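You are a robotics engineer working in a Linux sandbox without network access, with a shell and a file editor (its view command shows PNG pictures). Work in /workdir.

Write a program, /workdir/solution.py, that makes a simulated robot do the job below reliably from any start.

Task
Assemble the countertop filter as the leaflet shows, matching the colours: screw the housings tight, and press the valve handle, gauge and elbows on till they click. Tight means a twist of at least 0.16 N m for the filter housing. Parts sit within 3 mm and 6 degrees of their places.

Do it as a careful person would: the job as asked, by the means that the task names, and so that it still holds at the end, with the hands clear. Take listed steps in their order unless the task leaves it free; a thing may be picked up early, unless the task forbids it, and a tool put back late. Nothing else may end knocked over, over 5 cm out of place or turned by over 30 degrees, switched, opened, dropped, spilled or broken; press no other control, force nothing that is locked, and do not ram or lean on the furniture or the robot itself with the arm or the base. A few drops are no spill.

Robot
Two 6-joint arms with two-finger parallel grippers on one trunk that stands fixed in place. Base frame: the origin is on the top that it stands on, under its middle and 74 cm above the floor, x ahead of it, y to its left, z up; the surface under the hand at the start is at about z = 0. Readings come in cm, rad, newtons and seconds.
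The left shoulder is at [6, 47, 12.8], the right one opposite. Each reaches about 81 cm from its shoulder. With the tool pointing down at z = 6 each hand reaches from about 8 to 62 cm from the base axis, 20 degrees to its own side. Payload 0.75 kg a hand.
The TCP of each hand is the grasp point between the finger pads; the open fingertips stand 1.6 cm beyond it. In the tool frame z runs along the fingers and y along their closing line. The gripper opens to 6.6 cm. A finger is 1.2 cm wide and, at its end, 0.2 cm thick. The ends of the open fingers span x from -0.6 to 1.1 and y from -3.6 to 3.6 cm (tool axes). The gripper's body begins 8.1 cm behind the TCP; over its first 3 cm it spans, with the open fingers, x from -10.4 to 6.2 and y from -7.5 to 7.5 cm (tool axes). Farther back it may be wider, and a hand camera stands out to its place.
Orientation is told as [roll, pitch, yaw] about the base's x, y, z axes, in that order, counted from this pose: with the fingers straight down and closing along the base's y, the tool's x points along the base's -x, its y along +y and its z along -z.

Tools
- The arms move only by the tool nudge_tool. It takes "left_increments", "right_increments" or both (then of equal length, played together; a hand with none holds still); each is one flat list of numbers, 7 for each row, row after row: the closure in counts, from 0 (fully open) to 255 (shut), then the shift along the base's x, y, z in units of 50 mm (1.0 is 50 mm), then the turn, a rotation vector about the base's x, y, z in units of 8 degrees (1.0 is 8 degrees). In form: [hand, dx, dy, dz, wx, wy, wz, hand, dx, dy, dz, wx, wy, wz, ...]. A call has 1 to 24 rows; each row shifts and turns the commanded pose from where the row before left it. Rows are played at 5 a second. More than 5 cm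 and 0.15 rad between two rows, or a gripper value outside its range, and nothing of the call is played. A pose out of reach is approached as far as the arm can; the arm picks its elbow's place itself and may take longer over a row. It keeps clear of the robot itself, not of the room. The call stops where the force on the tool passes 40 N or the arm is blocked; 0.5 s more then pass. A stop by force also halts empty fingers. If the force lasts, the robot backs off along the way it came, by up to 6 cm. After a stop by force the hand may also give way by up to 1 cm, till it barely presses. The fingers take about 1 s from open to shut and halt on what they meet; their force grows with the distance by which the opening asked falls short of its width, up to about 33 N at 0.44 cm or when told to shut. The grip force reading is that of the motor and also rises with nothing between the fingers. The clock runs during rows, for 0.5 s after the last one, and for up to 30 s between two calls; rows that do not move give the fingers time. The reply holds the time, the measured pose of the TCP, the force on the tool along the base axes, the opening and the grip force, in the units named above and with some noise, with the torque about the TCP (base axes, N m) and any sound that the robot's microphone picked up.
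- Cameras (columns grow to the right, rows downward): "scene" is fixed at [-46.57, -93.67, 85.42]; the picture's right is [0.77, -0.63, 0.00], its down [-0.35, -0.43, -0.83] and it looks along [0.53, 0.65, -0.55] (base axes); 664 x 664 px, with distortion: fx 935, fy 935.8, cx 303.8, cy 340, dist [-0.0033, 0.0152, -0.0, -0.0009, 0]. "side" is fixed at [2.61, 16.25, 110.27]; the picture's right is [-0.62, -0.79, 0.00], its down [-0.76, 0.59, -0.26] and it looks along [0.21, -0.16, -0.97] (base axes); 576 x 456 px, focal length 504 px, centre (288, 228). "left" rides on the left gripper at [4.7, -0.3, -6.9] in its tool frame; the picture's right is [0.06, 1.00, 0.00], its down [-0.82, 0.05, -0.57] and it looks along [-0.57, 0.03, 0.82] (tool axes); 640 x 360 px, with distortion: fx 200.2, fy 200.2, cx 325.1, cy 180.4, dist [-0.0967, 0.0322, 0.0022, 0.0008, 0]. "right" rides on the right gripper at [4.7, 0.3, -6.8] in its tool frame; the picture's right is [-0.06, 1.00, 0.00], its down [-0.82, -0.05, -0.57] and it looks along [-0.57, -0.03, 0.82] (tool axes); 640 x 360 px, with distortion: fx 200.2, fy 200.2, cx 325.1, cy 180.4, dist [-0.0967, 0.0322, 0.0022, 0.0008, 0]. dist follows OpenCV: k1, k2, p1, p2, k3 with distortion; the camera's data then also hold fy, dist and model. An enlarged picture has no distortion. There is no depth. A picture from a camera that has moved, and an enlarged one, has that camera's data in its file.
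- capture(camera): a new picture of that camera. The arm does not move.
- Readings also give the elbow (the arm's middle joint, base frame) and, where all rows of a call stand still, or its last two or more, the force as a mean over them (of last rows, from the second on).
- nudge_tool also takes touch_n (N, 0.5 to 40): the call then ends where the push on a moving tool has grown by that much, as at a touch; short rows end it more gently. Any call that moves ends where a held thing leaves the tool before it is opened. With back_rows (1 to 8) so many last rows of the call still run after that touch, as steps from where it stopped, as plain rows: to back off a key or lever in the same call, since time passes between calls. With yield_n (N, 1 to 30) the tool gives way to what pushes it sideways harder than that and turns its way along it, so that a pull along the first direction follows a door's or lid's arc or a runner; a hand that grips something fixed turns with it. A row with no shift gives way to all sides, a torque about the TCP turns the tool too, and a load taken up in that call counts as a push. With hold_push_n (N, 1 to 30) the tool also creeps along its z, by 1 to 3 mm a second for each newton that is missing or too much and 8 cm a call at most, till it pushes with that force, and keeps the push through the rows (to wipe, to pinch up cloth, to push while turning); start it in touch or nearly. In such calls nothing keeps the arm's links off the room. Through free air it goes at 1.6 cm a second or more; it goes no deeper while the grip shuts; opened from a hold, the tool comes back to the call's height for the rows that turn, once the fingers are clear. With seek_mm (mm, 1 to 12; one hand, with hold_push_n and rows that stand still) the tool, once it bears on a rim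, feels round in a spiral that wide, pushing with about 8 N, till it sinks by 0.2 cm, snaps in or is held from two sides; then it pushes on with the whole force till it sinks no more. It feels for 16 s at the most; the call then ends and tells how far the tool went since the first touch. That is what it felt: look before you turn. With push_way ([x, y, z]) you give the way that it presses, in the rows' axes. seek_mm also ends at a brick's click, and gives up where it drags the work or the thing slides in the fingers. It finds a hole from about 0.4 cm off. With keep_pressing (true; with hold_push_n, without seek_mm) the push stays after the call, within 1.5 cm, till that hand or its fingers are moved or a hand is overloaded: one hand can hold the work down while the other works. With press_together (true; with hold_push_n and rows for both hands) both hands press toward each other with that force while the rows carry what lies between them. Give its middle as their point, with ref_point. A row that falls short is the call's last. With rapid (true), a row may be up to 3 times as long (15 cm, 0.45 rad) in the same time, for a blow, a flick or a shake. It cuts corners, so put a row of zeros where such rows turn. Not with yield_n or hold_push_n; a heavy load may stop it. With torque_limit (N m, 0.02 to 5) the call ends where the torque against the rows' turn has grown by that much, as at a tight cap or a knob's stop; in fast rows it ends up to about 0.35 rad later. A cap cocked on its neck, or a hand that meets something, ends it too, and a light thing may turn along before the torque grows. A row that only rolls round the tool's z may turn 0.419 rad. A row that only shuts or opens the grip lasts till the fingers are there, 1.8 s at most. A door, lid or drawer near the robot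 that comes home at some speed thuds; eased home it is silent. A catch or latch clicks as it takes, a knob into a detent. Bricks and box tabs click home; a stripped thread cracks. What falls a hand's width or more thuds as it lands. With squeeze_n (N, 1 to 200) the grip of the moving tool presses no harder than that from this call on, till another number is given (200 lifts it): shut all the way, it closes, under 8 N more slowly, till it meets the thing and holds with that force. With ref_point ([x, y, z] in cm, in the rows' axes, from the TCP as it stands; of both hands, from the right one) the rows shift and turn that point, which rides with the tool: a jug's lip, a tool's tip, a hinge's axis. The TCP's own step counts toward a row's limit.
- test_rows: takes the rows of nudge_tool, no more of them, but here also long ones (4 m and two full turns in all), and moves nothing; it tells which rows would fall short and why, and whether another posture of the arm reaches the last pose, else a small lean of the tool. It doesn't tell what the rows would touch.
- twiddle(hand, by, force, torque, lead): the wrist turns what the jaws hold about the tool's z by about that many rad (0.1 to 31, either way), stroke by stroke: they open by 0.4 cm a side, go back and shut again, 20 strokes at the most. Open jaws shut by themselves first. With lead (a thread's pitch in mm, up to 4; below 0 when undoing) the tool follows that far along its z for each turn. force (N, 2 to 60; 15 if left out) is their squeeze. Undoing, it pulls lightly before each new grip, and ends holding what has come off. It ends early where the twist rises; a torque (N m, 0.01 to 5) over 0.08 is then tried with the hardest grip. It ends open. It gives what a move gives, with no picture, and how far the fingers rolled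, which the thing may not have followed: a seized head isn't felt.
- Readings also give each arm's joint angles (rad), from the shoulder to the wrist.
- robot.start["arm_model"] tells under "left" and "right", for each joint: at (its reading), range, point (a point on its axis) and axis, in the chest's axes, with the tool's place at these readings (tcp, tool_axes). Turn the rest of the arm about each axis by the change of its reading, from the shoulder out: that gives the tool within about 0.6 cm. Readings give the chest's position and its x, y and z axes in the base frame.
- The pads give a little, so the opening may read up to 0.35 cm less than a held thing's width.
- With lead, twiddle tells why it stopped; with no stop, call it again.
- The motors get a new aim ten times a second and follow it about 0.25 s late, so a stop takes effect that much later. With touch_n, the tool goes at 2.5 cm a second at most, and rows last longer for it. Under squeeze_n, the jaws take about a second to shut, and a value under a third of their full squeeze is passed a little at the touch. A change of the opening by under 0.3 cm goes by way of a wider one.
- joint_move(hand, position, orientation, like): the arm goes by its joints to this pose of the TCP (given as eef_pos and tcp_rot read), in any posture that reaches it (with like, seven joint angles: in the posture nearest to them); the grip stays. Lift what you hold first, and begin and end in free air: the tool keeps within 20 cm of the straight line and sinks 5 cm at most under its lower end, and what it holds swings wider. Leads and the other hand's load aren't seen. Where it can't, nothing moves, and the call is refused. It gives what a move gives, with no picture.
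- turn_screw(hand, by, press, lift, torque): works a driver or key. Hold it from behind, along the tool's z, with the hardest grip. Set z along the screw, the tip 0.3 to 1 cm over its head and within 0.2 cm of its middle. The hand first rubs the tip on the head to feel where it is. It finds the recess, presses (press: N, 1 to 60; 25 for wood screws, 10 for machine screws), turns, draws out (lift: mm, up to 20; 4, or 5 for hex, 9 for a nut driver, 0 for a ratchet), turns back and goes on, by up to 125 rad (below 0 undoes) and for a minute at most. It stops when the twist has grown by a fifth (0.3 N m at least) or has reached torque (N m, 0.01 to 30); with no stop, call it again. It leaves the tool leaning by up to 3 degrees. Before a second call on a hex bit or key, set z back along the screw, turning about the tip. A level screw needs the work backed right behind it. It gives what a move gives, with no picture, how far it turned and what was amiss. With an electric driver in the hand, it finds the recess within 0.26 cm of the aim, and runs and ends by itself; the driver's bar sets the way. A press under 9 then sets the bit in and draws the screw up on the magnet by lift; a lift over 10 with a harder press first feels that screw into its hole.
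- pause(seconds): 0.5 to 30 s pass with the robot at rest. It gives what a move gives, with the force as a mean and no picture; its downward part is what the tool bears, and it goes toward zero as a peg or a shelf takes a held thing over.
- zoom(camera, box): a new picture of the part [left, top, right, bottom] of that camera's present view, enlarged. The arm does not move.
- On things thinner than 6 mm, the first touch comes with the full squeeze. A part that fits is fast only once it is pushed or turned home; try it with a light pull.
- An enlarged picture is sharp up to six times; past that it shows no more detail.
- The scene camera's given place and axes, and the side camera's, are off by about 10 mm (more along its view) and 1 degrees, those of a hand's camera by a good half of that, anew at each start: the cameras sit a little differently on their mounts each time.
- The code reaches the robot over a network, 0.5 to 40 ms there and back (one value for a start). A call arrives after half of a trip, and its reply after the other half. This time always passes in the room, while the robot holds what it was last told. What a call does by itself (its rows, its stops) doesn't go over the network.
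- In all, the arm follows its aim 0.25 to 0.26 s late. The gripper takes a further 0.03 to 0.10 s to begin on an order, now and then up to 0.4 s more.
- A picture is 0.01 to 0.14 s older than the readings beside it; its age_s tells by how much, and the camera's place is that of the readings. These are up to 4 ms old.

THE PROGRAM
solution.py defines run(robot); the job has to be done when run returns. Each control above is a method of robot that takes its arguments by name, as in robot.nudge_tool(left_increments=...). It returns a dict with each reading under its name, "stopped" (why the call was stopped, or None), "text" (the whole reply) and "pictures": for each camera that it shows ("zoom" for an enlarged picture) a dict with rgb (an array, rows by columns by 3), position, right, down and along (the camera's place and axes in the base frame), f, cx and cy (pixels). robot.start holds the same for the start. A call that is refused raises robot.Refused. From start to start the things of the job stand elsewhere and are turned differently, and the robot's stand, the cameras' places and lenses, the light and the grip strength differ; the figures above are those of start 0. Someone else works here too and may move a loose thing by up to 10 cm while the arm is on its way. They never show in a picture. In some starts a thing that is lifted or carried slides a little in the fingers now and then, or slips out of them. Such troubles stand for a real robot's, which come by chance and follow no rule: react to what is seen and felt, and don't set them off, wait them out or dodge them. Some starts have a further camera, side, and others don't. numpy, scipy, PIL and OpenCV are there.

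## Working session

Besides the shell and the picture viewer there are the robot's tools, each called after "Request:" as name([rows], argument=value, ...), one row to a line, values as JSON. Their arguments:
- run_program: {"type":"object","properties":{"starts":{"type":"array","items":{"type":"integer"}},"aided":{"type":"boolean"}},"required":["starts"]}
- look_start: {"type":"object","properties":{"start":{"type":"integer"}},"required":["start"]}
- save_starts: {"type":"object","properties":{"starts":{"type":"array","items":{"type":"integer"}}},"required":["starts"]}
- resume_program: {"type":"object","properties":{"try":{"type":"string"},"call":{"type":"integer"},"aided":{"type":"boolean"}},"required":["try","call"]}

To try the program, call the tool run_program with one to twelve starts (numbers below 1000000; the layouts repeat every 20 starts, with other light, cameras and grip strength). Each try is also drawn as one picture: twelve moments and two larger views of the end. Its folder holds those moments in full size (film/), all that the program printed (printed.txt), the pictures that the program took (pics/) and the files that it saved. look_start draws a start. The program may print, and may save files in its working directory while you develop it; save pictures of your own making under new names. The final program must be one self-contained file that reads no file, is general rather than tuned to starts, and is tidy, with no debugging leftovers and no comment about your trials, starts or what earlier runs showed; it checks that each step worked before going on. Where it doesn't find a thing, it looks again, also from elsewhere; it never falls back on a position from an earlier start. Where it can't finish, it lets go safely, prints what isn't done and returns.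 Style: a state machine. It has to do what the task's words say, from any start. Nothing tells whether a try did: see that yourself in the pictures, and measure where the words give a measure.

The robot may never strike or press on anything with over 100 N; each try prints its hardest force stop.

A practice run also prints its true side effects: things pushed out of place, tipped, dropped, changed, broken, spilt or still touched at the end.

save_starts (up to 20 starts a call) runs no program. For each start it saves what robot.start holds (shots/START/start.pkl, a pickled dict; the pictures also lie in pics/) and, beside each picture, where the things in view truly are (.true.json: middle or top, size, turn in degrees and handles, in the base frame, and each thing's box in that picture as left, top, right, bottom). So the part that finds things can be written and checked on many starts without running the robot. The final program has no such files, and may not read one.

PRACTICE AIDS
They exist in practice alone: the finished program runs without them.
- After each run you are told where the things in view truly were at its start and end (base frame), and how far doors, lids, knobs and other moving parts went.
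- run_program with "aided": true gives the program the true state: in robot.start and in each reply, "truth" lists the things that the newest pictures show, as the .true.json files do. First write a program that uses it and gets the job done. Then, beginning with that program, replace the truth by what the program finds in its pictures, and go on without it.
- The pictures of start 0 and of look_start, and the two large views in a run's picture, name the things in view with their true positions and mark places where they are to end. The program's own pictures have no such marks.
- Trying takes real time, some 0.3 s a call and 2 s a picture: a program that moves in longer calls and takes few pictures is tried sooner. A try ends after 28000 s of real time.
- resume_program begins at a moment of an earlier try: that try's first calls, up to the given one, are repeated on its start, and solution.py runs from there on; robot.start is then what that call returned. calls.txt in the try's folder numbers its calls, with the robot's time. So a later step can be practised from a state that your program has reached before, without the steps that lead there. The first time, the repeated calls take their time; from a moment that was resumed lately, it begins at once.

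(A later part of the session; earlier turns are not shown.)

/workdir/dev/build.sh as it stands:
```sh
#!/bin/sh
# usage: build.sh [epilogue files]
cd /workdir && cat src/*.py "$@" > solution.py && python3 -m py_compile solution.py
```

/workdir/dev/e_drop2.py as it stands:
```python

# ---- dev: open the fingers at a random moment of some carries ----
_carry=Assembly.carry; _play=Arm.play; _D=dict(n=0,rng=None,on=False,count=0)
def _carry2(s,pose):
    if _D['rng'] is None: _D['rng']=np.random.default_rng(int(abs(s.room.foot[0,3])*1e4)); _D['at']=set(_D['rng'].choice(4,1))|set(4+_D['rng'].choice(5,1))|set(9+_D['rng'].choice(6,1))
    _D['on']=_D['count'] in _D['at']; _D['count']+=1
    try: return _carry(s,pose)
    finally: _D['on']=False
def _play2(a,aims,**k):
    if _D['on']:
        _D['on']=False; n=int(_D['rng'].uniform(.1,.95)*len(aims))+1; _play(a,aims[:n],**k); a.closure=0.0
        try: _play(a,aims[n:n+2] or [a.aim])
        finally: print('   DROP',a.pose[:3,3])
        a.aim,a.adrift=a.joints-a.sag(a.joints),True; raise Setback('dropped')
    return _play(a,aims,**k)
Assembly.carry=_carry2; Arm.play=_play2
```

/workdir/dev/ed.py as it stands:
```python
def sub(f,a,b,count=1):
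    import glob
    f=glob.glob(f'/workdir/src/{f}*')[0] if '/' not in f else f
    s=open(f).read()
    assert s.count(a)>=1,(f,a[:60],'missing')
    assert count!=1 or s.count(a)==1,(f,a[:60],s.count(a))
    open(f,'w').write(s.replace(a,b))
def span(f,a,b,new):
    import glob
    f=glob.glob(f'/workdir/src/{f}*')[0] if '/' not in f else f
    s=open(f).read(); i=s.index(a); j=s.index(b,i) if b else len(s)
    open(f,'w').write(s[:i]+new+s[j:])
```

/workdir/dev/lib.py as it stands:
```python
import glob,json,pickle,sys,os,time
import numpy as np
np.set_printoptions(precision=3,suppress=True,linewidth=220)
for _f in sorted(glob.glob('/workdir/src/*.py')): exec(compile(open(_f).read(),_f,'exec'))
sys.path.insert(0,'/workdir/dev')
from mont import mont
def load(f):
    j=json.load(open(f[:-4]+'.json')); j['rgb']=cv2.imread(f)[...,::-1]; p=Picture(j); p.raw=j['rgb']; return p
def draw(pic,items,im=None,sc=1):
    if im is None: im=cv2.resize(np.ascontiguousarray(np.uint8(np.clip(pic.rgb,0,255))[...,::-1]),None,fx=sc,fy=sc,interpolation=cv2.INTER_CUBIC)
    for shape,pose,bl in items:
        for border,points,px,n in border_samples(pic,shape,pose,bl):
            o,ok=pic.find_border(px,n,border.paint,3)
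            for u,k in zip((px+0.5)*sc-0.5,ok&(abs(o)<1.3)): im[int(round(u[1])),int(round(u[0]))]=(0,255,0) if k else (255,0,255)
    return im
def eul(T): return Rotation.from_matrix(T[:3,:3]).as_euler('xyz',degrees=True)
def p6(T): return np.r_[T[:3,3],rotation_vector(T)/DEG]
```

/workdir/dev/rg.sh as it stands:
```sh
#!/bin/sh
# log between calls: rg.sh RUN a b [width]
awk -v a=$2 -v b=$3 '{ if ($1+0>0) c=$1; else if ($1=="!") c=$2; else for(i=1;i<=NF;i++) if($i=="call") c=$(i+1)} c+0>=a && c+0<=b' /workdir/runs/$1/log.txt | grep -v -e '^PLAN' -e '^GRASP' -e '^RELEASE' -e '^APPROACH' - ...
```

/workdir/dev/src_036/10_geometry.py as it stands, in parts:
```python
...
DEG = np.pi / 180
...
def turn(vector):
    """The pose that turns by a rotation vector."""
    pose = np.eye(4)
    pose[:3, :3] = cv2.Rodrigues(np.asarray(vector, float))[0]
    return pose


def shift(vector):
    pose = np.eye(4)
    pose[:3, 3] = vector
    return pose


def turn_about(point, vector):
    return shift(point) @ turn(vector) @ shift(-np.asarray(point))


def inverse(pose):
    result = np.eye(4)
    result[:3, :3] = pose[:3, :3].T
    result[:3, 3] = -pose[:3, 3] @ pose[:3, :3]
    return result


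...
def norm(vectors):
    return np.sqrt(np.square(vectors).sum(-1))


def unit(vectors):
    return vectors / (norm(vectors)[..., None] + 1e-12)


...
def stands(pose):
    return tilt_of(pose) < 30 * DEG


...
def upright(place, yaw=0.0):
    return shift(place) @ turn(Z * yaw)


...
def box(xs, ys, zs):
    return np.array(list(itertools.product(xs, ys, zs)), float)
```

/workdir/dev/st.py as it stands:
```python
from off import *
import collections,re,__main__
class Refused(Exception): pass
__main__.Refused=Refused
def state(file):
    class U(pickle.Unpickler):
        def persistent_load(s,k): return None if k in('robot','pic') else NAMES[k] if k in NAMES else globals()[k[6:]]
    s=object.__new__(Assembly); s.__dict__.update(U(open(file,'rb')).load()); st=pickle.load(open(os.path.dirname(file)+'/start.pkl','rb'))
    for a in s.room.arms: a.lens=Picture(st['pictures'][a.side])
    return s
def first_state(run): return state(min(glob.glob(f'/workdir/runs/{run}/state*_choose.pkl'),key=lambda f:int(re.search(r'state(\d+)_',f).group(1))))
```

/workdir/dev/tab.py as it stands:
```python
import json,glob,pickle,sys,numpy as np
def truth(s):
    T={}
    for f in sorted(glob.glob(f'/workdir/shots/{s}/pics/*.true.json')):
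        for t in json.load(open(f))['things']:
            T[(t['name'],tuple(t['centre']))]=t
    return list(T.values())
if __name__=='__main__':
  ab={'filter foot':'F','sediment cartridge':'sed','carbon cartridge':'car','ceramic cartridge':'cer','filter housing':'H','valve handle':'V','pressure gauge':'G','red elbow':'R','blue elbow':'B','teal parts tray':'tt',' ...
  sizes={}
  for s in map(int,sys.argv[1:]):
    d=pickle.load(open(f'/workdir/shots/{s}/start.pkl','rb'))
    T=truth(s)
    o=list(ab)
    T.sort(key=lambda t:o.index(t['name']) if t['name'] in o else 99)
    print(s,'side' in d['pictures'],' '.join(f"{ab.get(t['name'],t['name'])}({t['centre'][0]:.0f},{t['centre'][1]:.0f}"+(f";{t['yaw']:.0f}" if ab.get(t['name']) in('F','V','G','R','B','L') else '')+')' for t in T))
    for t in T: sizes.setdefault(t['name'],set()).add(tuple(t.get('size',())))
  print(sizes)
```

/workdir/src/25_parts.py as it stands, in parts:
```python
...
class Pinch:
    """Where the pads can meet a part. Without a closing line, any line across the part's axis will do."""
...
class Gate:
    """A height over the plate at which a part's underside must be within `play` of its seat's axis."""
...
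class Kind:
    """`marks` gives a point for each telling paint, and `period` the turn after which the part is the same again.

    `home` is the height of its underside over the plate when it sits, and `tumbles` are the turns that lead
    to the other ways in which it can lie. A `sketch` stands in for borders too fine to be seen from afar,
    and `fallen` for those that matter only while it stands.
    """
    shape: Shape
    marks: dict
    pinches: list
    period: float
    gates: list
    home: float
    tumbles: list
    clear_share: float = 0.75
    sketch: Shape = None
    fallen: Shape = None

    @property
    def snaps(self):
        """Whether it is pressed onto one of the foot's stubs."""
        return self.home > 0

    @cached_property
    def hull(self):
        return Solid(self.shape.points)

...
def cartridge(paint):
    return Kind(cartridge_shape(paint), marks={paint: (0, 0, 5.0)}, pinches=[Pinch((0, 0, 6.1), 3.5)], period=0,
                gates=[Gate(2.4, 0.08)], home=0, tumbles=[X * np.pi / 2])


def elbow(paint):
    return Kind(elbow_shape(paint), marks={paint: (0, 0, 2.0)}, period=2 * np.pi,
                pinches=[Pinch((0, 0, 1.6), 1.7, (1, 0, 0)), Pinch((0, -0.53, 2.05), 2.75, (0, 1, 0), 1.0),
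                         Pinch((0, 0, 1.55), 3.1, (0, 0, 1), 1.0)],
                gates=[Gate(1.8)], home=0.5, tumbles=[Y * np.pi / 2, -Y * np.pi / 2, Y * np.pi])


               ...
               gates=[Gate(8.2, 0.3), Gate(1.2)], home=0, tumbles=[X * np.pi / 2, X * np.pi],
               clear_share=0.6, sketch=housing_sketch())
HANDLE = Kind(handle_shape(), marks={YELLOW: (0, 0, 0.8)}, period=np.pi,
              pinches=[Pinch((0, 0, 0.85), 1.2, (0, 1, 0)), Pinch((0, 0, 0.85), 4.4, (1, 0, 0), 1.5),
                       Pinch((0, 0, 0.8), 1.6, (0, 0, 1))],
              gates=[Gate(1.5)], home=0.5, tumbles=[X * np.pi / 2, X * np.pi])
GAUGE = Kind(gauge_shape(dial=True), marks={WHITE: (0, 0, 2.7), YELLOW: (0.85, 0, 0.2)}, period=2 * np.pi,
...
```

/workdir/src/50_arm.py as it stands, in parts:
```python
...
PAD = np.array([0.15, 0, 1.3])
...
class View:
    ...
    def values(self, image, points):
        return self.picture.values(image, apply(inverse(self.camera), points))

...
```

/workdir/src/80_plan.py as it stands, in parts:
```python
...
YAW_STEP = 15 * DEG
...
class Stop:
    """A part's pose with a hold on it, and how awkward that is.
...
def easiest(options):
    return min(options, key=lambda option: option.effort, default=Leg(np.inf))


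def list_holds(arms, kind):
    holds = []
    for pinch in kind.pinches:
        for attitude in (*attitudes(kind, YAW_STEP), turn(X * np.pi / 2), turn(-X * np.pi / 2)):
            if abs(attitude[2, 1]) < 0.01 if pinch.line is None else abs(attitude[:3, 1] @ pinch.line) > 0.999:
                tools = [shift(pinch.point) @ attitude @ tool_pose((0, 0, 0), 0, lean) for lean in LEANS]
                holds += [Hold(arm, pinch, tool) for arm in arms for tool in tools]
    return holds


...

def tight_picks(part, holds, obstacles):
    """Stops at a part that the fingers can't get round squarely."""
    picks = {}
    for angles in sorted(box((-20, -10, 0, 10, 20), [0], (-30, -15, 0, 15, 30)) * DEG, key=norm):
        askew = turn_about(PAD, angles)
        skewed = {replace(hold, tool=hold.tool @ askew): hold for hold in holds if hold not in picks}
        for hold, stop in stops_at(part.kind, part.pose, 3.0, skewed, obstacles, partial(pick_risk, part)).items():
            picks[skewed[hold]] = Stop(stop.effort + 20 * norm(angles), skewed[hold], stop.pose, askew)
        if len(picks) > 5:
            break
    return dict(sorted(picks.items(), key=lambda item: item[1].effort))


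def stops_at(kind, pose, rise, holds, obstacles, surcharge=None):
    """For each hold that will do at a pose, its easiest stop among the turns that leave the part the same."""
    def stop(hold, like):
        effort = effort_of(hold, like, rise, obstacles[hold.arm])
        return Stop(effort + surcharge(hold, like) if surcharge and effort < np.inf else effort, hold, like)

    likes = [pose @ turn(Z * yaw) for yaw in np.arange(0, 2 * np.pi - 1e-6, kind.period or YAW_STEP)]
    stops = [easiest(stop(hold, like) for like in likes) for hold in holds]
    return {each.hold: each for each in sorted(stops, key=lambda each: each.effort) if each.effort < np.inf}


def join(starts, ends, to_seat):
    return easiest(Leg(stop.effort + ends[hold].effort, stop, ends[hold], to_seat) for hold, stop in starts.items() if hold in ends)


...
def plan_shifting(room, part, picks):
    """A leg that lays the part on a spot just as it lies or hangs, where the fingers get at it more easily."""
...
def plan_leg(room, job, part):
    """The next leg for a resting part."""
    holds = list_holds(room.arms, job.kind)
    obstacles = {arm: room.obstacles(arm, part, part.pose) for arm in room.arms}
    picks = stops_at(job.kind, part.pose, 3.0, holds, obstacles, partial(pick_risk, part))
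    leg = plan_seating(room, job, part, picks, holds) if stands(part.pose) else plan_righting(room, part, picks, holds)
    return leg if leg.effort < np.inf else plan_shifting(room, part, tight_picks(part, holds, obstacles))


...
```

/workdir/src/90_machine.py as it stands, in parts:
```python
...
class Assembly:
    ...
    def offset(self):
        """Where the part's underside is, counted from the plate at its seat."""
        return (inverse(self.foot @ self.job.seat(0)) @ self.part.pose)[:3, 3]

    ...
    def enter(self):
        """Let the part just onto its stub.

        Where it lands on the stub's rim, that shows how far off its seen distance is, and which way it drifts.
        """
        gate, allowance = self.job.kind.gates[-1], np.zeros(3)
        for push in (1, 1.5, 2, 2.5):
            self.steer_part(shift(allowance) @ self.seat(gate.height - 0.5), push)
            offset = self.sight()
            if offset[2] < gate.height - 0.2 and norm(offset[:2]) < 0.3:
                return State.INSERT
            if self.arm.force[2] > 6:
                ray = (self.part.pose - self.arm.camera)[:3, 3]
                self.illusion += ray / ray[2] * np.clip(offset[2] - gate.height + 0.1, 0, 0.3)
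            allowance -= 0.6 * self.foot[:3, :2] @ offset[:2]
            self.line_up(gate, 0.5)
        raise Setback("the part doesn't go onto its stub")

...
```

```bash
cd /workdir/dev; grep -m1 "out of reach, app" ../runs/043_start121/log.txt | cut -c1-400; ./rg.sh 043_start121 60 90 | head -20;  ./rg.sh 043_start128 448 520 170 | head -70
```

```text
   ! 69 None None ["left hand out of reach, approached as far as the arm can: row 10 (row 10: the arm would meet the robot's body; short by 0.4 cm and 0.0 rad)"]
 60 held w 3.52 dev [0.02 0. 0.03][1.7 0.2 -0.7] sh 0.72
 DROP [22.14 28.46 19.42]
sediment cartridge, aim: dropped
SEARCH sediment cartridge call 65
 identify [19.9 37.31 2.1] -> [19.94 37.32 2.09] tilt 90 sh 0.84 5s
 plan left w 3.5 lean -115 askew 0 tilt 90>90 eff 23.6=2.9+1.7 from [19.4 33.3 2.1] to [36.4 50. 1.8]
 ! 69 None None ["left hand out of reach, approached as far as the arm can: row 10 (row 10: the arm would meet the robot's body; short by 0.4 cm and 0
sediment cartridge, approach: a pose was out of reach
SEARCH sediment cartridge call 72
 identify [19.9 37.26 2.12] -> [19.94 37.27 2.08] tilt 90 sh 0.98 10s
 plan left w 3.5 lean 45 askew 0 tilt 90>0 eff 12.3=7.1+5.2 from [20.5 41.3 2.1] to [44. 48. 0.]
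 77 part [20.52 41.25 1.92] tilt[-7.5 -56.8] yaw -97.5 sh 0.98 miss [-4.17 0.05 4.28] Fz 2
 79 part [20.51 41.23 1.85] tilt[-7.5 -56.8] yaw -97.6 sh 0.98 miss [-1.92 -0.1 2.16] Fz 1
 81 part [20.52 41.21 1.78] tilt[-7.6 -56.8] yaw -97.7 sh 0.92 miss [0.02 0. 0.01] Fz 2
 84 held w 3.49 dev [0.02 -0. 0.01][0.4 0.2 0.5] sh 0.80
SET_DOWN sediment cartridge call 84
 454 seated [0.04 -0.05 -0.08] tilt[-0.3 0.6] yaw 0.1 sh 0.74 foot 0.68/214 pad [-0.04 0.33 12.74] TRUE [0.08 0.03 0.] yaw -112.0
 plan right w 4.4 lean -10 askew 0 tilt 0>0 eff 5.1=1.8+3.3 from [22.4 -42.9 0.2] to SEAT[43. -11.1 3.5]
 456 part [22.62 -42.71 0.32] tilt[0.6 0.6] yaw -65.5 sh 0.96 miss [-0.91 0.17 4.53] Fz 2
 458 part [22.62 -42.67 0.34] tilt[1. 0.6] yaw -65.0 sh 0.92 miss [-0.22 -0.03 1.93] Fz 2
 460 part [22.62 -42.65 0.27] tilt[1.3 0.2] yaw -64.7 sh 0.95 miss [-0.01 0.01 0.51] Fz 29
valve handle, grasp: the fingers don't get round the part
SEARCH valve handle call 462
 identify [22.42 -42.79 0.97] -> [22.49 -42.72 1.13] tilt 2 sh 0.97 3s
 plan right w 4.4 lean -17 askew 0 tilt 2>0 eff 15.0=12.1+2.9 from [22.5 -42.7 0.3] to SEAT[43. -11.1 3.5]
 467 part [22.77 -42.55 -0.36] tilt[-2. -0.8] yaw -64.6 sh 0.88 miss [-1.58 0.08 5.17] Fz 1
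 469 part [22.59 -42.7 0.32] tilt[1.3 0.7] yaw -65.1 sh 0.95 miss [-0.08 -0.05 1.3] Fz 2
 471 part [22.74 -42.55 -0.24] tilt[-1.7 -0.4] yaw -64.9 sh 0.87 miss [-0.84 0.07 2.26] Fz -0
 473 part [22.6 -42.66 0.3] tilt[1.3 0.8] yaw -65.0 sh 0.97 miss [-0.09 -0.08 0.55] Fz 21
 476 held w 4.32 dev [-0.24 -0.01 0.43][-1.2 2.3 4.5] sh 0.95
 478 sight [0.05 -0.27 4.33] tilt[0.4 7.8] yaw 179.4 sh 0.82 foot 0.72/279 Fz -1 TRUE [0.07 -0.02 4.5] yaw -1.0
 480 sight [-0. -0.08 2.89] tilt[-1.5 2.6] yaw -179.2 sh 0.97 foot 0.66/255 Fz -1 TRUE [-0.05 0.06 3.] yaw 0.0
 482 sight [0.01 -0.02 2.04] tilt[-0.1 0.3] yaw 179.8 sh 0.95 foot 0.68/252 Fz -1 TRUE [0.05 0.08 2.1] yaw -1.0
ENTER valve handle call 482
 484 sight [0.02 0.01 1.32] tilt[-0.4 0.1] yaw -179.8 sh 0.95 foot 0.66/239 Fz 9 TRUE [0.05 0.08 1.4] yaw -1.0
 486 sight [0.07 -0.01 2.03] tilt[-0.3 -0.] yaw 180.0 sh 0.95 foot 0.67/247 Fz -3 TRUE [0.05 0.08 2.1] yaw -1.0
 488 sight [-0.05 0.1 2.12] tilt[-0.1 -0.3] yaw -180.0 sh 0.94 foot 0.65/233 Fz -1 TRUE [0.03 0.18 2.2] yaw -1.0
 490 sight [0.03 0.04 1.89] tilt[-0.3 -0.1] yaw -179.9 sh 0.96 foot 0.66/238 Fz -1 TRUE [0.03 0.18 2.] yaw -1.0
 492 sight [0.02 0.05 1.32] tilt[-0.5 -0.1] yaw -179.8 sh 0.95 foot 0.65/236 Fz 12 TRUE [0.03 0.18 1.4] yaw -1.0
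 494 sight [0.15 -0.13 2.06] tilt[-0.6 0.2] yaw 179.7 sh 0.94 foot 0.69/262 Fz 0 TRUE [0.16 0. 2.1] yaw -1.0
 496 sight [-0.05 0.05 1.73] tilt[-0.2 -0.4] yaw -179.7 sh 0.93 foot 0.66/238 Fz 1 TRUE [-0.07 0.16 1.8] yaw -1.0
 498 sight [-0.01 0.04 1.32] tilt[-0.9 -0.1] yaw -179.8 sh 0.95 foot 0.67/242 Fz 10 TRUE [0.03 0.18 1.4] yaw -1.0
 500 sight [-0.05 0.16 1.61] tilt[-0.7 -0.4] yaw 180.0 sh 0.94 foot 0.65/237 Fz -1 TRUE [-0.08 0.26 1.7] yaw -1.0
 502 sight [0.03 -0.02 1.86] tilt[-0.9 0.1] yaw 179.8 sh 0.94 foot 0.67/249 Fz -0 TRUE [0.05 0.08 1.9] yaw -1.0
 504 sight [-0. 0.01 1.31] tilt[-1.1 -0.] yaw -179.8 sh 0.95 foot 0.67/241 Fz 13 TRUE [0.05 0.08 1.4] yaw -1.0
 506 sight [-0.01 0.08 1.76] tilt[-1.1 -0.1] yaw 179.9 sh 0.93 foot 0.65/234 Fz -2 TRUE [0.03 0.18 1.9] yaw -1.0
valve handle, enter: the part doesn't go onto its stub
REROUTE valve handle call 506
 plan right w 4.4 lean -25 askew 0 tilt 1>0 eff 10.5=0.0+3.1 from [42.6 -11.2 7.] to [24. -4. 0.]
SET_DOWN valve handle call 508
SEARCH valve handle call 514
 identify [23.79 -4.28 0.91] -> [23.88 -4.33 0.72] tilt 3 sh 0.90 3s
 plan right w 4.4 lean 5 askew 0 tilt 3>0 eff 4.1=1.8+2.4 from [23.9 -4.3 -0.1] to SEAT[42.9 -11.2 3.5]
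```

```bash
cd /workdir/dev; cat > t61.py <<'E'
import glob,re,sys,collections
import numpy as np
C=collections.defaultdict(list); rows=[]
for pat in sys.argv[1:]:
  for f in sorted(glob.glob(f'/workdir/runs/{pat}*/log.txt')):
    for m in re.finditer(r'^ENTER (\w+ ?\w*) call (\d+).*\n((?:  .*\n)*)(.*)',open(f).read(),re.M):
        S=[(np.array(a.split(),float),float(fz),np.array(t.split(),float) if t else None) for a,fz,t in re.findall(r'sight \[(.*?)\].*Fz (-?\d+)(?: TRUE \[(.*?)\])?',m.group(3))]
        hits=[s for s in S if s[1]>5]; ok=m.group(4).startswith('INSERT')
        C[m.group(1)[-5:]].append(f"{len(S)}{'' if ok else '!'}")
        if len(S)>4: print(f[14:-8],m.group(1),ok,*[f"{s[0].round(2)}{'' if s[2] is None else s[2][:2].round(2)}" for s in hits[:4]+S[-1:]])
for k,v in C.items(): print(k,collections.Counter(v))
E
python3 t61.py 035 036 04 | sed 's/  */ /g' | cut -c1-210
```

```text
035_start20 red elbow True [0.02 0.08 1.4 ][ 0.09 -0.03]
035_start23 valve handle True [-0.07 0.11 1.58][-0.15 0.19] [-0.09 0.09 1.58][-0.15 0.19] [-0.11 0.08 1.58][-0.15 0.19] [ 0.11 -0.13 1.06][ 0.11 -0.06]
035_start25 valve handle True [-0.03 0.18 1.59][-0. 0.33] [-0.01 0.14 1.6 ][-0.02 0.23] [ 0.04 -0.18 0.89][ 0.01 -0.08]
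035_start26 blue elbow True [-0.15 0.09 1.56][-0.13 0.05] [0. 0.03 1.47][-0.04 0.05]
035_start48 blue elbow True [0.04 0.03 0.99][ 0.02 -0.02]
035_start52 valve handle True [-0.1 0.09 1.68][-0.21 0.34] [-0.15 0.01 1.66][-0.31 0.24] [-0.01 -0.03 1.66][-0.11 0.23] [-0.01 -0.03 1.66][-0.11 0.23]
042_start131 gauge True [-0.05 0.08 1.53][0. 0.1] [-0.05 0.08 1.53][-0.1 0.1] [ 0.04 -0.02 1.06][0. 0.]
043_start128 valve handle False [0.02 0.01 1.32][0.05 0.08] [0.02 0.05 1.32][0.03 0.18] [-0.01 0.04 1.32][0.03 0.18] [-0. 0.01 1.31][0.05 0.08] [-0.01 0.08 1.76][0.03 0.18]
andle Counter({'1': 41, '7': 2, '9': 1, '12!': 1})
gauge Counter({'1': 38, '8': 1})
elbow Counter({'1': 96, '6': 2, '9': 1})
```

```bash
cd /workdir/dev; cat > t62.py <<'E'
from off import *
import collections
def tp(t):
    T=upright([*t['centre'][:2],t['foot_top_z'][0]+(3 if t['name']=='filter foot' else 0)],t.get('yaw',0)*DEG)
    return T@shift(Y*0.53) if 'elbow' in t['name'] else T
S=collections.defaultdict(lambda:collections.defaultdict(list))
for pat in sys.argv[1:]:
  for d in sorted(glob.glob(f'/workdir/runs/{pat}*')):
    try: R=pickle.load(open(d+'/rec.pkl','rb'))
    except Exception: continue
    F=None
    for r in R:
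        for t in r['truth']:
            if t['name']=='filter foot': F=tp(t)
        if r['what']!='sight' or F is None: continue
        P=[(inverse(F)@tp(t))[:3,3] for t in r['truth'] if t['name']==r['kind']]; seen=(inverse(r['foot'])@r['part'])[:3,3]
        if not P or seen[2]>3.2: continue
        e=min(P,key=lambda p:norm(p-seen))-seen; ray=(inverse(r['foot'])@(r['part']-r['camera']))[:3,3]; h=unit(ray*[1,1,0])
        S[r['kind']+(' %.0f'%r['width'] if 'handle' in r['kind'] else '')][d].append([*e,e@h,e@np.cross(Z,h)])
for k,v in S.items():
    A=np.array([np.median(x,0) for x in v.values()]); print(k,len(A),A.mean(0).round(2),A.std(0).round(2))
E
python3 t62.py 035 036 04
```

```text
sediment cartridge 35 [-0.01  0.03 -0.1   0.04 -0.02] [0.06 0.07 0.05 0.07 0.05]
carbon cartridge 34 [ 0.01  0.03 -0.07  0.03 -0.02] [0.04 0.06 0.03 0.05 0.04]
ceramic cartridge 31 [ 0.    0.05 -0.13  0.05 -0.01] [0.05 0.05 0.03 0.06 0.04]
filter housing 33 [-0.01  0.    0.04 -0.03 -0.01] [0.04 0.04 0.03 0.04 0.04]
valve handle 4 29 [ 0.01  0.01 -0.06  0.   -0.01] [0.04 0.06 0.06 0.06 0.04]
pressure gauge 27 [ 0.02  0.   -0.01 -0.03  0.01] [0.03 0.05 0.06 0.04 0.04]
red elbow 25 [ 0.01 -0.01  0.05 -0.03 -0.  ] [0.03 0.07 0.04 0.06 0.03]
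blue elbow 25 [ 0.02  0.01  0.06 -0.03  0.  ] [0.04 0.08 0.07 0.08 0.02]
```

```bash
cd /workdir/dev; python3 - <<'E'
from ed import *
sub('90','''        Where it lands on the stub's rim, that shows how far off its seen distance is, and which way it drifts.
''','''        Where it lands on the stub's rim, that shows how far off its seen distance is, and which way it drifts.
        Later tries also aim a little nearer or farther.
''')
sub('90','for push in (1, 1.5, 2, 2.5):','for push, doubt in ((1, 0), (1.5, 0.1), (2, -0.2), (2, 0.1), (2.5, 0)):')
sub('90','self.illusion += ray / ray[2] * np.clip(offset[2] - gate.height + 0.1, 0, 0.3)','self.illusion += ray / ray[2] * np.clip(offset[2] - gate.height + 0.1, 0, 0.3) + doubt * unit(ray * [1, 1, 0])')
sub('25','''    and `fallen` for those that matter only while it stands.
''','''    and `fallen` for those that matter only while it stands. `spares` are pinches that serve only to shift it.
''')
sub('25','''    clear_share: float = 0.75
''','''    spares: tuple = ()
    reversible: bool = False
    clear_share: float = 0.75
''')
sub('25','gates=[Gate(2.4, 0.08)], home=0, tumbles=[X * np.pi / 2])','gates=[Gate(2.4, 0.08)], home=0, tumbles=[X * np.pi / 2], spares=(Pinch((0, 0, 4.1), 3.5),), reversible=True)')
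sub('25',''',
                         Pinch((0, 0, 1.55), 3.1, (0, 0, 1), 1.0)]''',']')
sub('25','-Y * np.pi / 2, Y * np.pi])','-Y * np.pi / 2, Y * np.pi],\n                spares=(Pinch((0, 0, 1.55), 3.1, (0, 0, 1), 1.0),))')
sub('25',''',
                       Pinch((0, 0, 0.8), 1.6, (0, 0, 1))]''',']')
sub('25','home=0.5, tumbles=[X * np.pi / 2, X * np.pi])','home=0.5, tumbles=[X * np.pi / 2, X * np.pi], spares=(Pinch((0, 0, 0.8), 1.6, (0, 0, 1)),))')
sub('25','               clear_share=0.6, sketch','               spares=(Pinch((0, 0, 4.0), 5.4, effort=3),), clear_share=0.6, sketch')
sub('80','def list_holds(arms, kind):\n    holds = []\n    for pinch in kind.pinches:','def list_holds(arms, kind, spares=()):\n    holds = []\n    for pinch in (*kind.pinches, *spares):')
sub('80','''    likes = [pose @ turn(Z * yaw) for yaw in np.arange(0, 2 * np.pi - 1e-6, kind.period or YAW_STEP)]
''','''    likes = [pose @ turn(Z * yaw) for yaw in np.arange(0, 2 * np.pi - 1e-6, kind.period or YAW_STEP)]
    if kind.reversible and not stands(pose):
        likes += [like @ turn_about(kind.hull.middle, X * np.pi) for like in likes]
''')
span('80','def tight_picks','def stops_at','')
sub('80','def join(','''def tight_picks(part, holds, obstacles):
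    """Stops at a part in a tight place, as little askew as will do."""
    picks = {}
    for angles in sorted(box((-20, -10, 0, 10, 20), [0], (-30, -15, 0, 15, 30)) * DEG, key=norm):
        askew = turn_about(PAD, angles)
        skewed = {replace(hold, tool=hold.tool @ askew): hold for hold in holds if hold not in picks}
        for hold, stop in stops_at(part.kind, part.pose, 3.0, skewed, obstacles, partial(pick_risk, part)).items():
            picks[skewed[hold]] = Stop(stop.effort + 20 * norm(angles), skewed[hold], stop.pose, askew)
        if len(picks) > 5:
            break
    return dict(sorted(picks.items(), key=lambda item: item[1].effort))


def join(''')
sub('80','''    return leg if leg.effort < np.inf else plan_shifting(room, part, tight_picks(part, holds, obstacles))
''','''    if leg.effort == np.inf or len(part.snags) > 1:
        holds = list_holds(room.arms, job.kind, job.kind.spares)
        leg = easiest([leg, plan_shifting(room, part, tight_picks(part, holds, obstacles))])
    return leg
''')
E
cat > t59.py <<'E'
from st import *
s=state('/workdir/runs/043_start137/state149_choose.pkl'); room=s.room; part=[p for p in room.parts if p.kind is s.job.kind][0]
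t=time.time(); l=plan_leg(room,s.job,part); print(l.effort,l.hold.arm.side,l.hold.lean/DEG,l.hold.pinch,p6(l.start.pose),p6(l.end.pose),time.time()-t)
E
export OMP_NUM_THREADS=1 OPENBLAS_NUM_THREADS=1; python3 t59.py
python3 - <<'E'
from ed import *
sub('/workdir/dev/st.py','    return s\n','    for p in s.room.parts: p.__dict__.setdefault("misses",[])\n    return s\n')
E
time python3 t57.py 30
```

```text
29.944910702097296 right 78.0 Pinch(point=(0, 0, 6.1), width=3.5, line=None, effort=0.0) [ 18.711 -12.205   1.806   4.052  89.817  -4.074] [ 32.    -31.9     1.8    69.282  69.282 -69.282] 1.7676856517791748
ceramic cartridge 0 of 30 t 10.1 plate 0 of 7
filter housing 0 of 30 t 5.2 plate 0 of 2
valve handle 0 of 30 t 1.0 plate 0 of 4
pressure gauge 2 of 30 t 5.2 plate 1 of 4 13:[47 -7]t90g0.1
blue elbow 2 of 30 t 1.1 plate 2 of 6
real	5m45.717s
user	11m10.865s
sys	0m1.445s
```

```bash
cd /workdir/dev; sed -e "s/_D\['on'\]=_D\['count'\] in _D\['at'\]; _D\['count'\]+=1/_D['on']=s.job.step>3 and s.job.step not in _D.setdefault('did',set()); _D['on'] and _D['did'].add(s.job.step)/" e_drop2.py > e_drop3.py; grep -n "did" e_drop3.py; ./build.sh dev/e_log.py dev/e_drop3.py
```

```text
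6:    _D['on']=s.job.step>3 and s.job.step not in _D.setdefault('did',set()); _D['on'] and _D['did'].add(s.job.step)
```

Request:
run_program(starts=[122,125,126,129,130,133,136,138], aided=true)

```text
start 122: the program ran to its end; ended at 1573 s after 832 calls; force stops 0; side effects: none; picture: runs/044_start122/film.png
truly, at the start (base frame, cm): filter foot middle [31.5, -1.2, 2.7], turned -180.0 degrees; sediment cartridge middle [44.3, 42.4, 4.1], turned -27.0 degrees; carbon cartridge middle [30.4, 24.6, 4.5], turned 105.0 degrees; ceramic cartridge middle [40.2, 17.2, 4.5], turned 21.0 degrees; filter housing middle [35.7, -39.6, 5.1], turned 34.0 degrees; filter housing middle [19.4, -14.6, 4.7], turned 154.0 degrees; filter housing middle [34.9, -21.5, 4.7], turned 104.0 degrees; valve handle middle [41.9, -42.4, 1.2], turned 64.0 degrees; pressure gauge middle [34.5, -13.0, 1.4], turned -69.0 degrees; red elbow middle [21.7, 41.2, 1.6], turned -125.0 degrees; blue elbow middle [18.5, 27.6, 1.6], turned 7.0 degrees; teal parts tray middle [35.5, 24.0, 0.7], turned -90.0 degrees; beige parts tray middle [32.8, -39.9, 0.6], turned -97.0 degrees; filter leaflet middle [62.7, -6.1, 13.3], turned -88.0 degrees
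truly, at the end (base frame, cm): filter foot middle [31.5, -1.2, 2.7], turned -180.0 degrees; sediment cartridge middle [40.4, -4.0, 7.1], turned -74.0 degrees; carbon cartridge middle [31.5, -4.0, 7.1], turned 68.0 degrees; ceramic cartridge middle [22.7, -4.0, 7.1], turned 14.0 degrees; filter housing middle [22.7, -4.1, 7.7], turned 28.0 degrees; filter housing middle [40.3, -4.0, 7.7], turned -11.0 degrees; filter housing middle [31.5, -4.0, 7.7], turned 109.0 degrees; valve handle middle [35.9, 3.0, 4.3], turned 0.0 degrees; pressure gauge middle [27.1, 2.9, 4.9], turned 179.0 degrees; red elbow middle [43.7, 3.6, 5.1], turned -180.0 degrees; blue elbow middle [19.3, 3.4, 5.1], turned -179.0 degrees; beige parts tray middle [32.8, -39.9, 0.6], turned -97.0 degrees; teal parts tray middle [34.4, 24.3, 0.7], turned -88.0 degrees; blue checked towel middle [42.7, -69.3, 1.6], its own corners [[29.3, -68.2, 0.1], [33.7, -75.6, 0.5], [56.6, -68.1, 0.3], [46.5, -55.6, 0.1]], 30% lying open; green napkin middle [14.8, -68.6, 1.8], its own corners [[11.7, -67.0, 0.1], [10.7, -79.1, 1.0], [24.3, -68.1, 5.1], [21.8, -60.9, 0.1]], 30% lying open
red elbow, grasp: the fingers didn't close on the part
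red elbow, grasp: the fingers don't get round the part
The filter is assembled.

start 125: the program ran to its end; ended at 1002 s after 570 calls; force stops 0; side effects: none; picture: runs/044_start125/film.png
truly, at the start (base frame, cm): filter foot middle [27.9, -2.3, 2.7], turned -167.0 degrees; sediment cartridge middle [19.0, 12.0, 4.1], turned -28.0 degrees; carbon cartridge middle [44.1, 32.1, 4.5], turned -23.0 degrees; ceramic cartridge middle [37.7, 30.4, 4.5], turned -77.0 degrees; filter housing middle [14.1, -35.2, 4.7], turned -21.0 degrees; filter housing middle [28.1, -22.3, 4.7], turned 90.0 degrees; filter housing middle [45.5, -18.8, 4.7], turned -29.0 degrees; valve handle middle [20.4, -49.8, 0.8], turned 166.0 degrees; pressure gauge middle [48.9, 43.2, 1.4], turned 99.0 degrees; red elbow middle [14.8, 26.4, 1.6], turned 91.0 degrees; blue elbow middle [19.0, 35.1, 1.6], turned -71.0 degrees; beige parts tray middle [35.5, -37.0, 0.6], turned -90.0 degrees; blue checked towel middle [42.7, -69.3, 1.6], its own corners [[29.2, -68.2, 0.1], [33.7, -75.6, 0.5], [56.6, -68.1, 0.3], [46.4, -55.6, 0.1]], 30% lying open; teal parts tray middle [35.5, 24.0, 0.7], turned -90.0 degrees; green napkin middle [14.7, -68.6, 1.8], its own corners [[11.7, -67.0, 0.1], [10.7, -79.1, 1.0], [24.3, -68.1, 5.1], [21.7, -60.9, 0.1]], 30% lying open
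truly, at the end (base frame, cm): filter foot middle [27.9, -2.4, 2.7], turned -167.0 degrees; sediment cartridge middle [37.1, -3.2, 7.1], turned 3.0 degrees; carbon cartridge middle [28.6, -5.1, 7.1], turned -83.0 degrees; ceramic cartridge middle [19.9, -7.1, 7.1], turned 167.0 degrees; filter housing middle [20.0, -7.1, 7.7], turned -40.0 degrees; filter housing middle [37.1, -3.1, 7.7], turned -77.0 degrees; filter housing middle [28.5, -5.1, 7.7], turned 55.0 degrees; valve handle middle [31.3, 2.7, 4.3], turned -168.0 degrees; pressure gauge middle [22.7, 0.7, 4.9], turned -167.0 degrees; red elbow middle [38.7, 5.0, 5.1], turned -166.0 degrees; blue elbow middle [15.0, -0.5, 5.1], turned -167.0 degrees; beige parts tray middle [35.5, -37.0, 0.6], turned -90.0 degrees; teal parts tray middle [35.5, 24.0, 0.7], turned -90.0 degrees; blue checked towel middle [42.7, -69.3, 1.6], its own corners [[29.2, -68.2, 0.1], [33.7, -75.6, 0.5], [56.6, -68.1, 0.3], [46.4, -55.6, 0.1]], 30% lying open; green napkin middle [14.7, -68.6, 1.8], its own corners [[11.7, -67.0, 0.1], [10.7, -79.1, 1.0], [24.3, -68.1, 5.1], [21.7, -60.9, 0.1]], 30% lying open
gauge, aim: dropped
red elbow, aim: dropped
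The filter is assembled.

start 126: the program ran to its end; ended at 1368 s after 695 calls; force stops 0; side effects: none; picture: runs/044_start126/film.png
truly, at the start (base frame, cm): filter foot middle [31.2, -10.3, 2.7], turned -92.0 degrees; sediment cartridge middle [48.7, 38.8, 4.1], turned 94.0 degrees; carbon cartridge middle [16.3, 16.1, 4.1], turned -61.0 degrees; ceramic cartridge middle [23.5, 33.0, 4.1], turned 109.0 degrees; filter housing middle [43.6, -8.8, 4.7], turned 14.0 degrees; filter housing middle [45.3, -46.6, 5.1], turned -24.0 degrees; filter housing middle [37.2, -34.0, 5.1], turned -133.0 degrees; valve handle middle [28.4, -56.7, 0.8], turned 161.0 degrees; pressure gauge middle [35.8, 15.9, 1.8], turned -131.0 degrees; red elbow middle [20.0, 0.6, 1.6], turned 7.0 degrees; blue elbow middle [47.9, 13.8, 2.0], turned 161.0 degrees; teal parts tray middle [35.5, 19.0, 0.7], turned -90.0 degrees; filter leaflet middle [62.2, -10.2, 13.3], turned -90.0 degrees; beige parts tray middle [35.5, -42.0, 0.6], turned -90.0 degrees
truly, at the end (base frame, cm): filter foot middle [31.2, -10.4, 2.7], turned -92.0 degrees; sediment cartridge middle [34.3, -1.7, 7.1], turned -73.0 degrees; carbon cartridge middle [34.1, -10.5, 7.1], turned -94.0 degrees; ceramic cartridge middle [33.7, -19.3, 7.1], turned -8.0 degrees; filter housing middle [34.0, -10.5, 7.7], turned 127.0 degrees; filter housing middle [34.3, -1.7, 7.7], turned -176.0 degrees; filter housing middle [33.7, -19.3, 7.7], turned -54.0 degrees; valve handle middle [27.2, -5.8, 4.3], turned 87.0 degrees; pressure gauge middle [26.8, -14.6, 4.9], turned -92.0 degrees; red elbow middle [26.9, 2.0, 5.1], turned -92.0 degrees; blue elbow middle [26.0, -22.4, 5.1], turned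 -92.0 degrees; beige parts tray middle [35.8, -41.6, 0.6], turned -90.0 degrees; teal parts tray middle [35.5, 19.0, 0.7], turned -90.0 degrees; blue checked towel middle [42.7, -74.3, 1.6], its own corners [[29.2, -73.2, 0.1], [33.7, -80.6, 0.5], [56.6, -73.1, 0.3], [46.4, -60.6, 0.1]], 30% lying open; green napkin middle [14.7, -73.6, 1.8], its own corners [[11.7, -72.0, 0.1], [10.7, -84.1, 1.0], [24.3, -73.1, 5.1], [21.7, -65.9, 0.1]], 30% lying open
gauge, set_down: dropped
red elbow, aim: dropped
The filter is assembled.

start 129: the program ran to its end; ended at 1248 s after 717 calls; force stops 0; side effects: none; picture: runs/044_start129/film.png
truly, at the start (base frame, cm): filter foot middle [32.3, -8.3, 2.7], turned -145.0 degrees; sediment cartridge middle [33.0, 30.0, 4.5], turned 32.0 degrees; carbon cartridge middle [54.6, 30.7, 4.1], turned 79.0 degrees; ceramic cartridge middle [16.0, 21.3, 4.1], turned 171.0 degrees; filter housing middle [6.3, -19.8, 4.7], turned 43.0 degrees; filter housing middle [26.8, -41.1, 5.1], turned -40.0 degrees; filter housing middle [27.5, -31.8, 5.1], turned 69.0 degrees; valve handle middle [46.5, -36.6, 1.2], turned 159.0 degrees; pressure gauge middle [32.6, 44.2, 1.4], turned 173.0 degrees; red elbow middle [46.7, 39.2, 1.6], turned 152.0 degrees; blue elbow middle [23.6, 39.5, 0.8], turned -122.0 degrees; teal parts tray middle [35.5, 24.0, 0.7], turned -90.0 degrees; filter leaflet middle [62.0, 2.0, 13.3], turned -87.0 degrees; beige parts tray middle [35.5, -37.0, 0.6], turned -90.0 degrees
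truly, at the end (base frame, cm): filter foot middle [32.3, -8.3, 2.7], turned -145.0 degrees; sediment cartridge middle [41.1, -5.5, 7.1], turned 10.0 degrees; carbon cartridge middle [33.9, -10.6, 7.1], turned 52.0 degrees; ceramic cartridge middle [26.7, -15.7, 7.1], turned -118.0 degrees; filter housing middle [41.1, -5.5, 7.7], turned 163.0 degrees; filter housing middle [26.8, -15.7, 7.7], turned -10.0 degrees; filter housing middle [33.9, -10.6, 7.7], turned -162.0 degrees; valve handle middle [33.5, -2.3, 4.3], turned -145.0 degrees; pressure gauge middle [26.3, -7.4, 4.9], turned -144.0 degrees; red elbow middle [39.5, 2.6, 5.1], turned -144.0 degrees; blue elbow middle [19.6, -11.5, 5.1], turned -144.0 degrees; beige parts tray middle [35.4, -35.0, 0.6], turned -98.0 degrees; teal parts tray middle [35.5, 24.0, 0.7], turned -90.0 degrees; blue checked towel middle [42.7, -69.3, 1.6], its own corners [[29.2, -68.2, 0.1], [33.7, -75.6, 0.5], [56.6, -68.1, 0.3], [46.4, -55.6, 0.1]], 30% lying open; green napkin middle [14.7, -68.6, 1.8], its own corners [[11.7, -67.0, 0.1], [10.7, -79.1, 1.0], [24.3, -68.1, 5.1], [21.7, -60.9, 0.1]], 30% lying open
blue elbow, approach: the part isn't where it was
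blue elbow, check: the part isn't home
The filter is assembled.

start 130: the program ran to its end; ended at 1054 s after 600 calls; force stops 0; side effects: none; picture: runs/044_start130/film.png
truly, at the start (base frame, cm): filter foot middle [36.4, -6.4, 2.7], turned -95.0 degrees; sediment cartridge middle [40.4, 24.6, 4.5], turned 92.0 degrees; carbon cartridge middle [39.2, 39.5, 4.1], turned -74.0 degrees; ceramic cartridge middle [23.8, 33.0, 4.5], turned 86.0 degrees; filter housing middle [35.5, -29.2, 5.1], turned 62.0 degrees; filter housing middle [21.1, -16.6, 4.7], turned -52.0 degrees; filter housing middle [36.2, -42.9, 5.1], turned 177.0 degrees; valve handle middle [18.0, -36.8, 0.8], turned 106.0 degrees; pressure gauge middle [35.0, 30.7, 1.8], turned 176.0 degrees; red elbow middle [44.5, 18.6, 2.0], turned 51.0 degrees; blue elbow middle [47.5, 7.7, 1.6], turned 153.0 degrees; teal parts tray middle [33.7, 23.6, 0.7], turned -91.0 degrees; beige parts tray middle [35.6, -36.1, 0.6], turned -94.0 degrees; filter leaflet middle [62.6, -8.7, 13.3], turned -89.0 degrees
truly, at the end (base frame, cm): filter foot middle [36.4, -6.4, 2.7], turned -95.0 degrees; sediment cartridge middle [39.9, 2.2, 7.1], turned 66.0 degrees; carbon cartridge middle [39.1, -6.7, 7.1], turned -125.0 degrees; ceramic cartridge middle [38.4, -15.5, 7.1], turned -29.0 degrees; filter housing middle [38.4, -15.4, 7.7], turned 131.0 degrees; filter housing middle [39.9, 2.2, 7.7], turned -177.0 degrees; filter housing middle [39.2, -6.6, 7.7], turned -158.0 degrees; valve handle middle [32.6, -1.7, 4.3], turned -95.0 degrees; pressure gauge middle [31.8, -10.4, 4.9], turned -95.0 degrees; red elbow middle [32.7, 6.2, 5.1], turned -95.0 degrees; blue elbow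 middle [30.7, -18.2, 5.1], turned -95.0 degrees; beige parts tray middle [35.6, -36.1, 0.6], turned -94.0 degrees; teal parts tray middle [33.7, 23.6, 0.7], turned -91.0 degrees; blue checked towel middle [42.7, -69.3, 1.6], its own corners [[29.2, -68.2, 0.1], [33.7, -75.6, 0.5], [56.6, -68.1, 0.3], [46.4, -55.6, 0.1]], 30% lying open; green napkin middle [14.7, -68.6, 1.8], its own corners [[11.7, -67.0, 0.1], [10.7, -79.1, 1.0], [24.3, -68.1, 5.1], [21.7, -60.9, 0.1]], 30% lying open
gauge, aim: dropped
red elbow, aim: dropped
The filter is assembled.

start 133: the program ran to its end; ended at 1300 s after 660 calls; force stops 0; side effects: none; picture: runs/044_start133/film.png
truly, at the start (base frame, cm): filter foot middle [34.5, -6.5, 2.7], turned -90.0 degrees; sediment cartridge middle [30.5, 28.5, 4.5], turned -179.0 degrees; carbon cartridge middle [19.3, 24.9, 4.1], turned -172.0 degrees; ceramic cartridge middle [52.3, 20.3, 4.1], turned 141.0 degrees; filter housing middle [20.5, -14.9, 4.7], turned 61.0 degrees; filter housing middle [36.3, -47.7, 5.1], turned 166.0 degrees; filter housing middle [35.8, -34.8, 5.1], turned -66.0 degrees; valve handle middle [47.1, -11.4, 0.8], turned 98.0 degrees; pressure gauge middle [16.9, 0.1, 1.4], turned 152.0 degrees; red elbow middle [23.5, 9.2, 1.6], turned 123.0 degrees; blue elbow middle [46.1, 33.8, 2.0], turned -137.0 degrees; teal parts tray middle [35.5, 24.0, 0.7], turned -90.0 degrees; filter leaflet middle [62.2, -7.9, 13.3], turned -91.0 degrees; beige parts tray middle [34.6, -39.8, 0.6], turned -95.0 degrees
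truly, at the end (base frame, cm): filter foot middle [34.5, -6.5, 2.7], turned -90.0 degrees; sediment cartridge middle [37.2, 2.4, 7.1], turned 154.0 degrees; carbon cartridge middle [37.3, -6.5, 7.1], turned 112.0 degrees; ceramic cartridge middle [37.3, -15.2, 7.1], turned 162.0 degrees; filter housing middle [37.3, 2.3, 7.7], turned 104.0 degrees; filter housing middle [37.3, -6.5, 7.7], turned -141.0 degrees; filter housing middle [37.3, -15.3, 7.7], turned 75.0 degrees; valve handle middle [30.3, -2.1, 4.3], turned -89.0 degrees; pressure gauge middle [30.3, -10.9, 4.9], turned -90.0 degrees; red elbow middle [29.7, 5.7, 5.1], turned -90.0 degrees; blue elbow middle [29.8, -18.7, 5.1], turned -90.0 degrees; beige parts tray middle [34.6, -39.8, 0.6], turned -95.0 degrees; teal parts tray middle [35.5, 23.9, 0.7], turned -90.0 degrees; blue checked towel middle [42.7, -69.3, 1.6], its own corners [[29.2, -68.2, 0.1], [33.7, -75.6, 0.5], [56.6, -68.1, 0.3], [46.4, -55.6, 0.1]], 30% lying open; green napkin middle [14.7, -68.6, 1.8], its own corners [[11.7, -67.0, 0.1], [10.7, -79.1, 1.0], [24.3, -68.1, 5.1], [21.7, -60.9, 0.1]], 30% lying open
gauge, aim: dropped
red elbow, aim: dropped
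The filter is assembled.

start 136: the program ran to its end; ended at 1473 s after 741 calls; force stops 0; side effects: none; picture: runs/044_start136/film.png
truly, at the start (base frame, cm): filter foot middle [34.0, -6.6, 2.7], turned 2.0 degrees; sediment cartridge middle [24.3, 17.7, 4.5], turned 86.0 degrees; carbon cartridge middle [19.9, 38.1, 4.1], turned 58.0 degrees; ceramic cartridge middle [12.8, 18.7, 4.1], turned 120.0 degrees; filter housing middle [13.6, -33.3, 4.7], turned 77.0 degrees; filter housing middle [26.8, -41.2, 5.1], turned 53.0 degrees; filter housing middle [37.0, -33.5, 5.1], turned 165.0 degrees; valve handle middle [47.3, -37.4, 1.2], turned 134.0 degrees; pressure gauge middle [27.5, 30.6, 1.8], turned -33.0 degrees; red elbow middle [20.2, 6.8, 1.6], turned 12.0 degrees; blue elbow middle [47.9, 9.0, 1.6], turned 142.0 degrees; teal parts tray middle [35.5, 24.0, 0.7], turned -90.0 degrees; filter leaflet middle [61.2, 4.3, 13.3], turned -88.0 degrees; beige parts tray middle [36.3, -36.7, 0.6], turned -92.0 degrees
truly, at the end (base frame, cm): filter foot middle [34.0, -6.6, 2.7], turned 2.0 degrees; sediment cartridge middle [25.0, -4.0, 7.1], turned -46.0 degrees; carbon cartridge middle [33.8, -3.8, 7.1], turned 143.0 degrees; ceramic cartridge middle [42.7, -3.5, 7.1], turned 136.0 degrees; filter housing middle [42.7, -3.5, 7.7], turned -168.0 degrees; filter housing middle [33.9, -3.8, 7.7], turned -125.0 degrees; filter housing middle [25.1, -4.0, 7.7], turned 131.0 degrees; valve handle middle [29.7, -10.9, 4.3], turned 1.0 degrees; pressure gauge middle [38.5, -10.7, 4.9], turned 1.0 degrees; red elbow middle [21.9, -11.6, 5.1], turned 2.0 degrees; blue elbow middle [46.3, -11.0, 5.1], turned 1.0 degrees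; beige parts tray middle [36.0, -36.7, 0.6], turned -93.0 degrees; teal parts tray middle [35.4, 24.4, 0.7], turned -91.0 degrees; blue checked towel middle [42.7, -69.3, 1.6], its own corners [[29.3, -68.2, 0.1], [33.7, -75.6, 0.5], [56.6, -68.1, 0.3], [46.5, -55.6, 0.1]], 30% lying open; green napkin middle [14.8, -68.6, 1.8], its own corners [[11.7, -67.0, 0.1], [10.7, -79.1, 1.0], [24.3, -68.1, 5.1], [21.8, -60.9, 0.1]], 30% lying open
gauge, grasp: the fingers don't get round the part
blue elbow, set_down: dropped
The filter is assembled.

start 138: the program ran to its end; ended at 1057 s after 575 calls; force stops 0; side effects: none; picture: runs/044_start138/film.png
truly, at the start (base frame, cm): filter foot middle [34.5, -6.5, 2.7], turned -90.0 degrees; sediment cartridge middle [33.0, 24.8, 4.5], turned -172.0 degrees; carbon cartridge middle [53.9, 31.9, 4.1], turned 56.0 degrees; ceramic cartridge middle [26.4, 39.5, 4.1], turned 78.0 degrees; filter housing middle [20.3, -7.4, 4.7], turned 105.0 degrees; filter housing middle [24.8, -36.8, 5.1], turned -43.0 degrees; filter housing middle [39.1, -34.5, 5.1], turned -26.0 degrees; valve handle middle [42.0, -47.6, 1.2], turned 150.0 degrees; pressure gauge middle [46.9, -9.3, 1.4], turned 159.0 degrees; red elbow middle [42.6, 23.6, 2.0], turned -91.0 degrees; blue elbow middle [40.7, 17.0, 2.0], turned 60.0 degrees; teal parts tray middle [35.5, 24.0, 0.7], turned -90.0 degrees; filter leaflet middle [62.8, -0.8, 13.3], turned -91.0 degrees; beige parts tray middle [34.4, -38.6, 0.6], turned -94.0 degrees
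truly, at the end (base frame, cm): filter foot middle [34.5, -6.5, 2.7], turned -90.0 degrees; sediment cartridge middle [37.3, 2.4, 7.1], turned 130.0 degrees; carbon cartridge middle [37.3, -6.5, 7.1], turned 24.0 degrees; ceramic cartridge middle [37.3, -15.3, 7.1], turned -47.0 degrees; filter housing middle [37.3, 2.3, 7.7], turned 145.0 degrees; filter housing middle [37.3, -15.3, 7.7], turned 33.0 degrees; filter housing middle [37.3, -6.5, 7.7], turned -5.0 degrees; valve handle middle [30.3, -2.1, 4.3], turned -91.0 degrees; pressure gauge middle [30.3, -10.9, 4.9], turned -90.0 degrees; red elbow middle [29.8, 5.7, 5.1], turned -91.0 degrees; blue elbow middle [29.8, -18.7, 5.1], turned -90.0 degrees; beige parts tray middle [34.4, -38.6, 0.6], turned -94.0 degrees; teal parts tray middle [35.5, 24.0, 0.7], turned -90.0 degrees; blue checked towel middle [42.7, -69.3, 1.6], its own corners [[29.2, -68.2, 0.1], [33.7, -75.6, 0.5], [56.6, -68.1, 0.3], [46.4, -55.6, 0.1]], 30% lying open; green napkin middle [14.7, -68.6, 1.8], its own corners [[11.7, -67.0, 0.1], [10.7, -79.1, 1.0], [24.3, -68.1, 5.1], [21.7, -60.9, 0.1]], 30% lying open
red elbow, aim: dropped
red elbow, check: the part doesn't show on its seat
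The filter is assembled.
```

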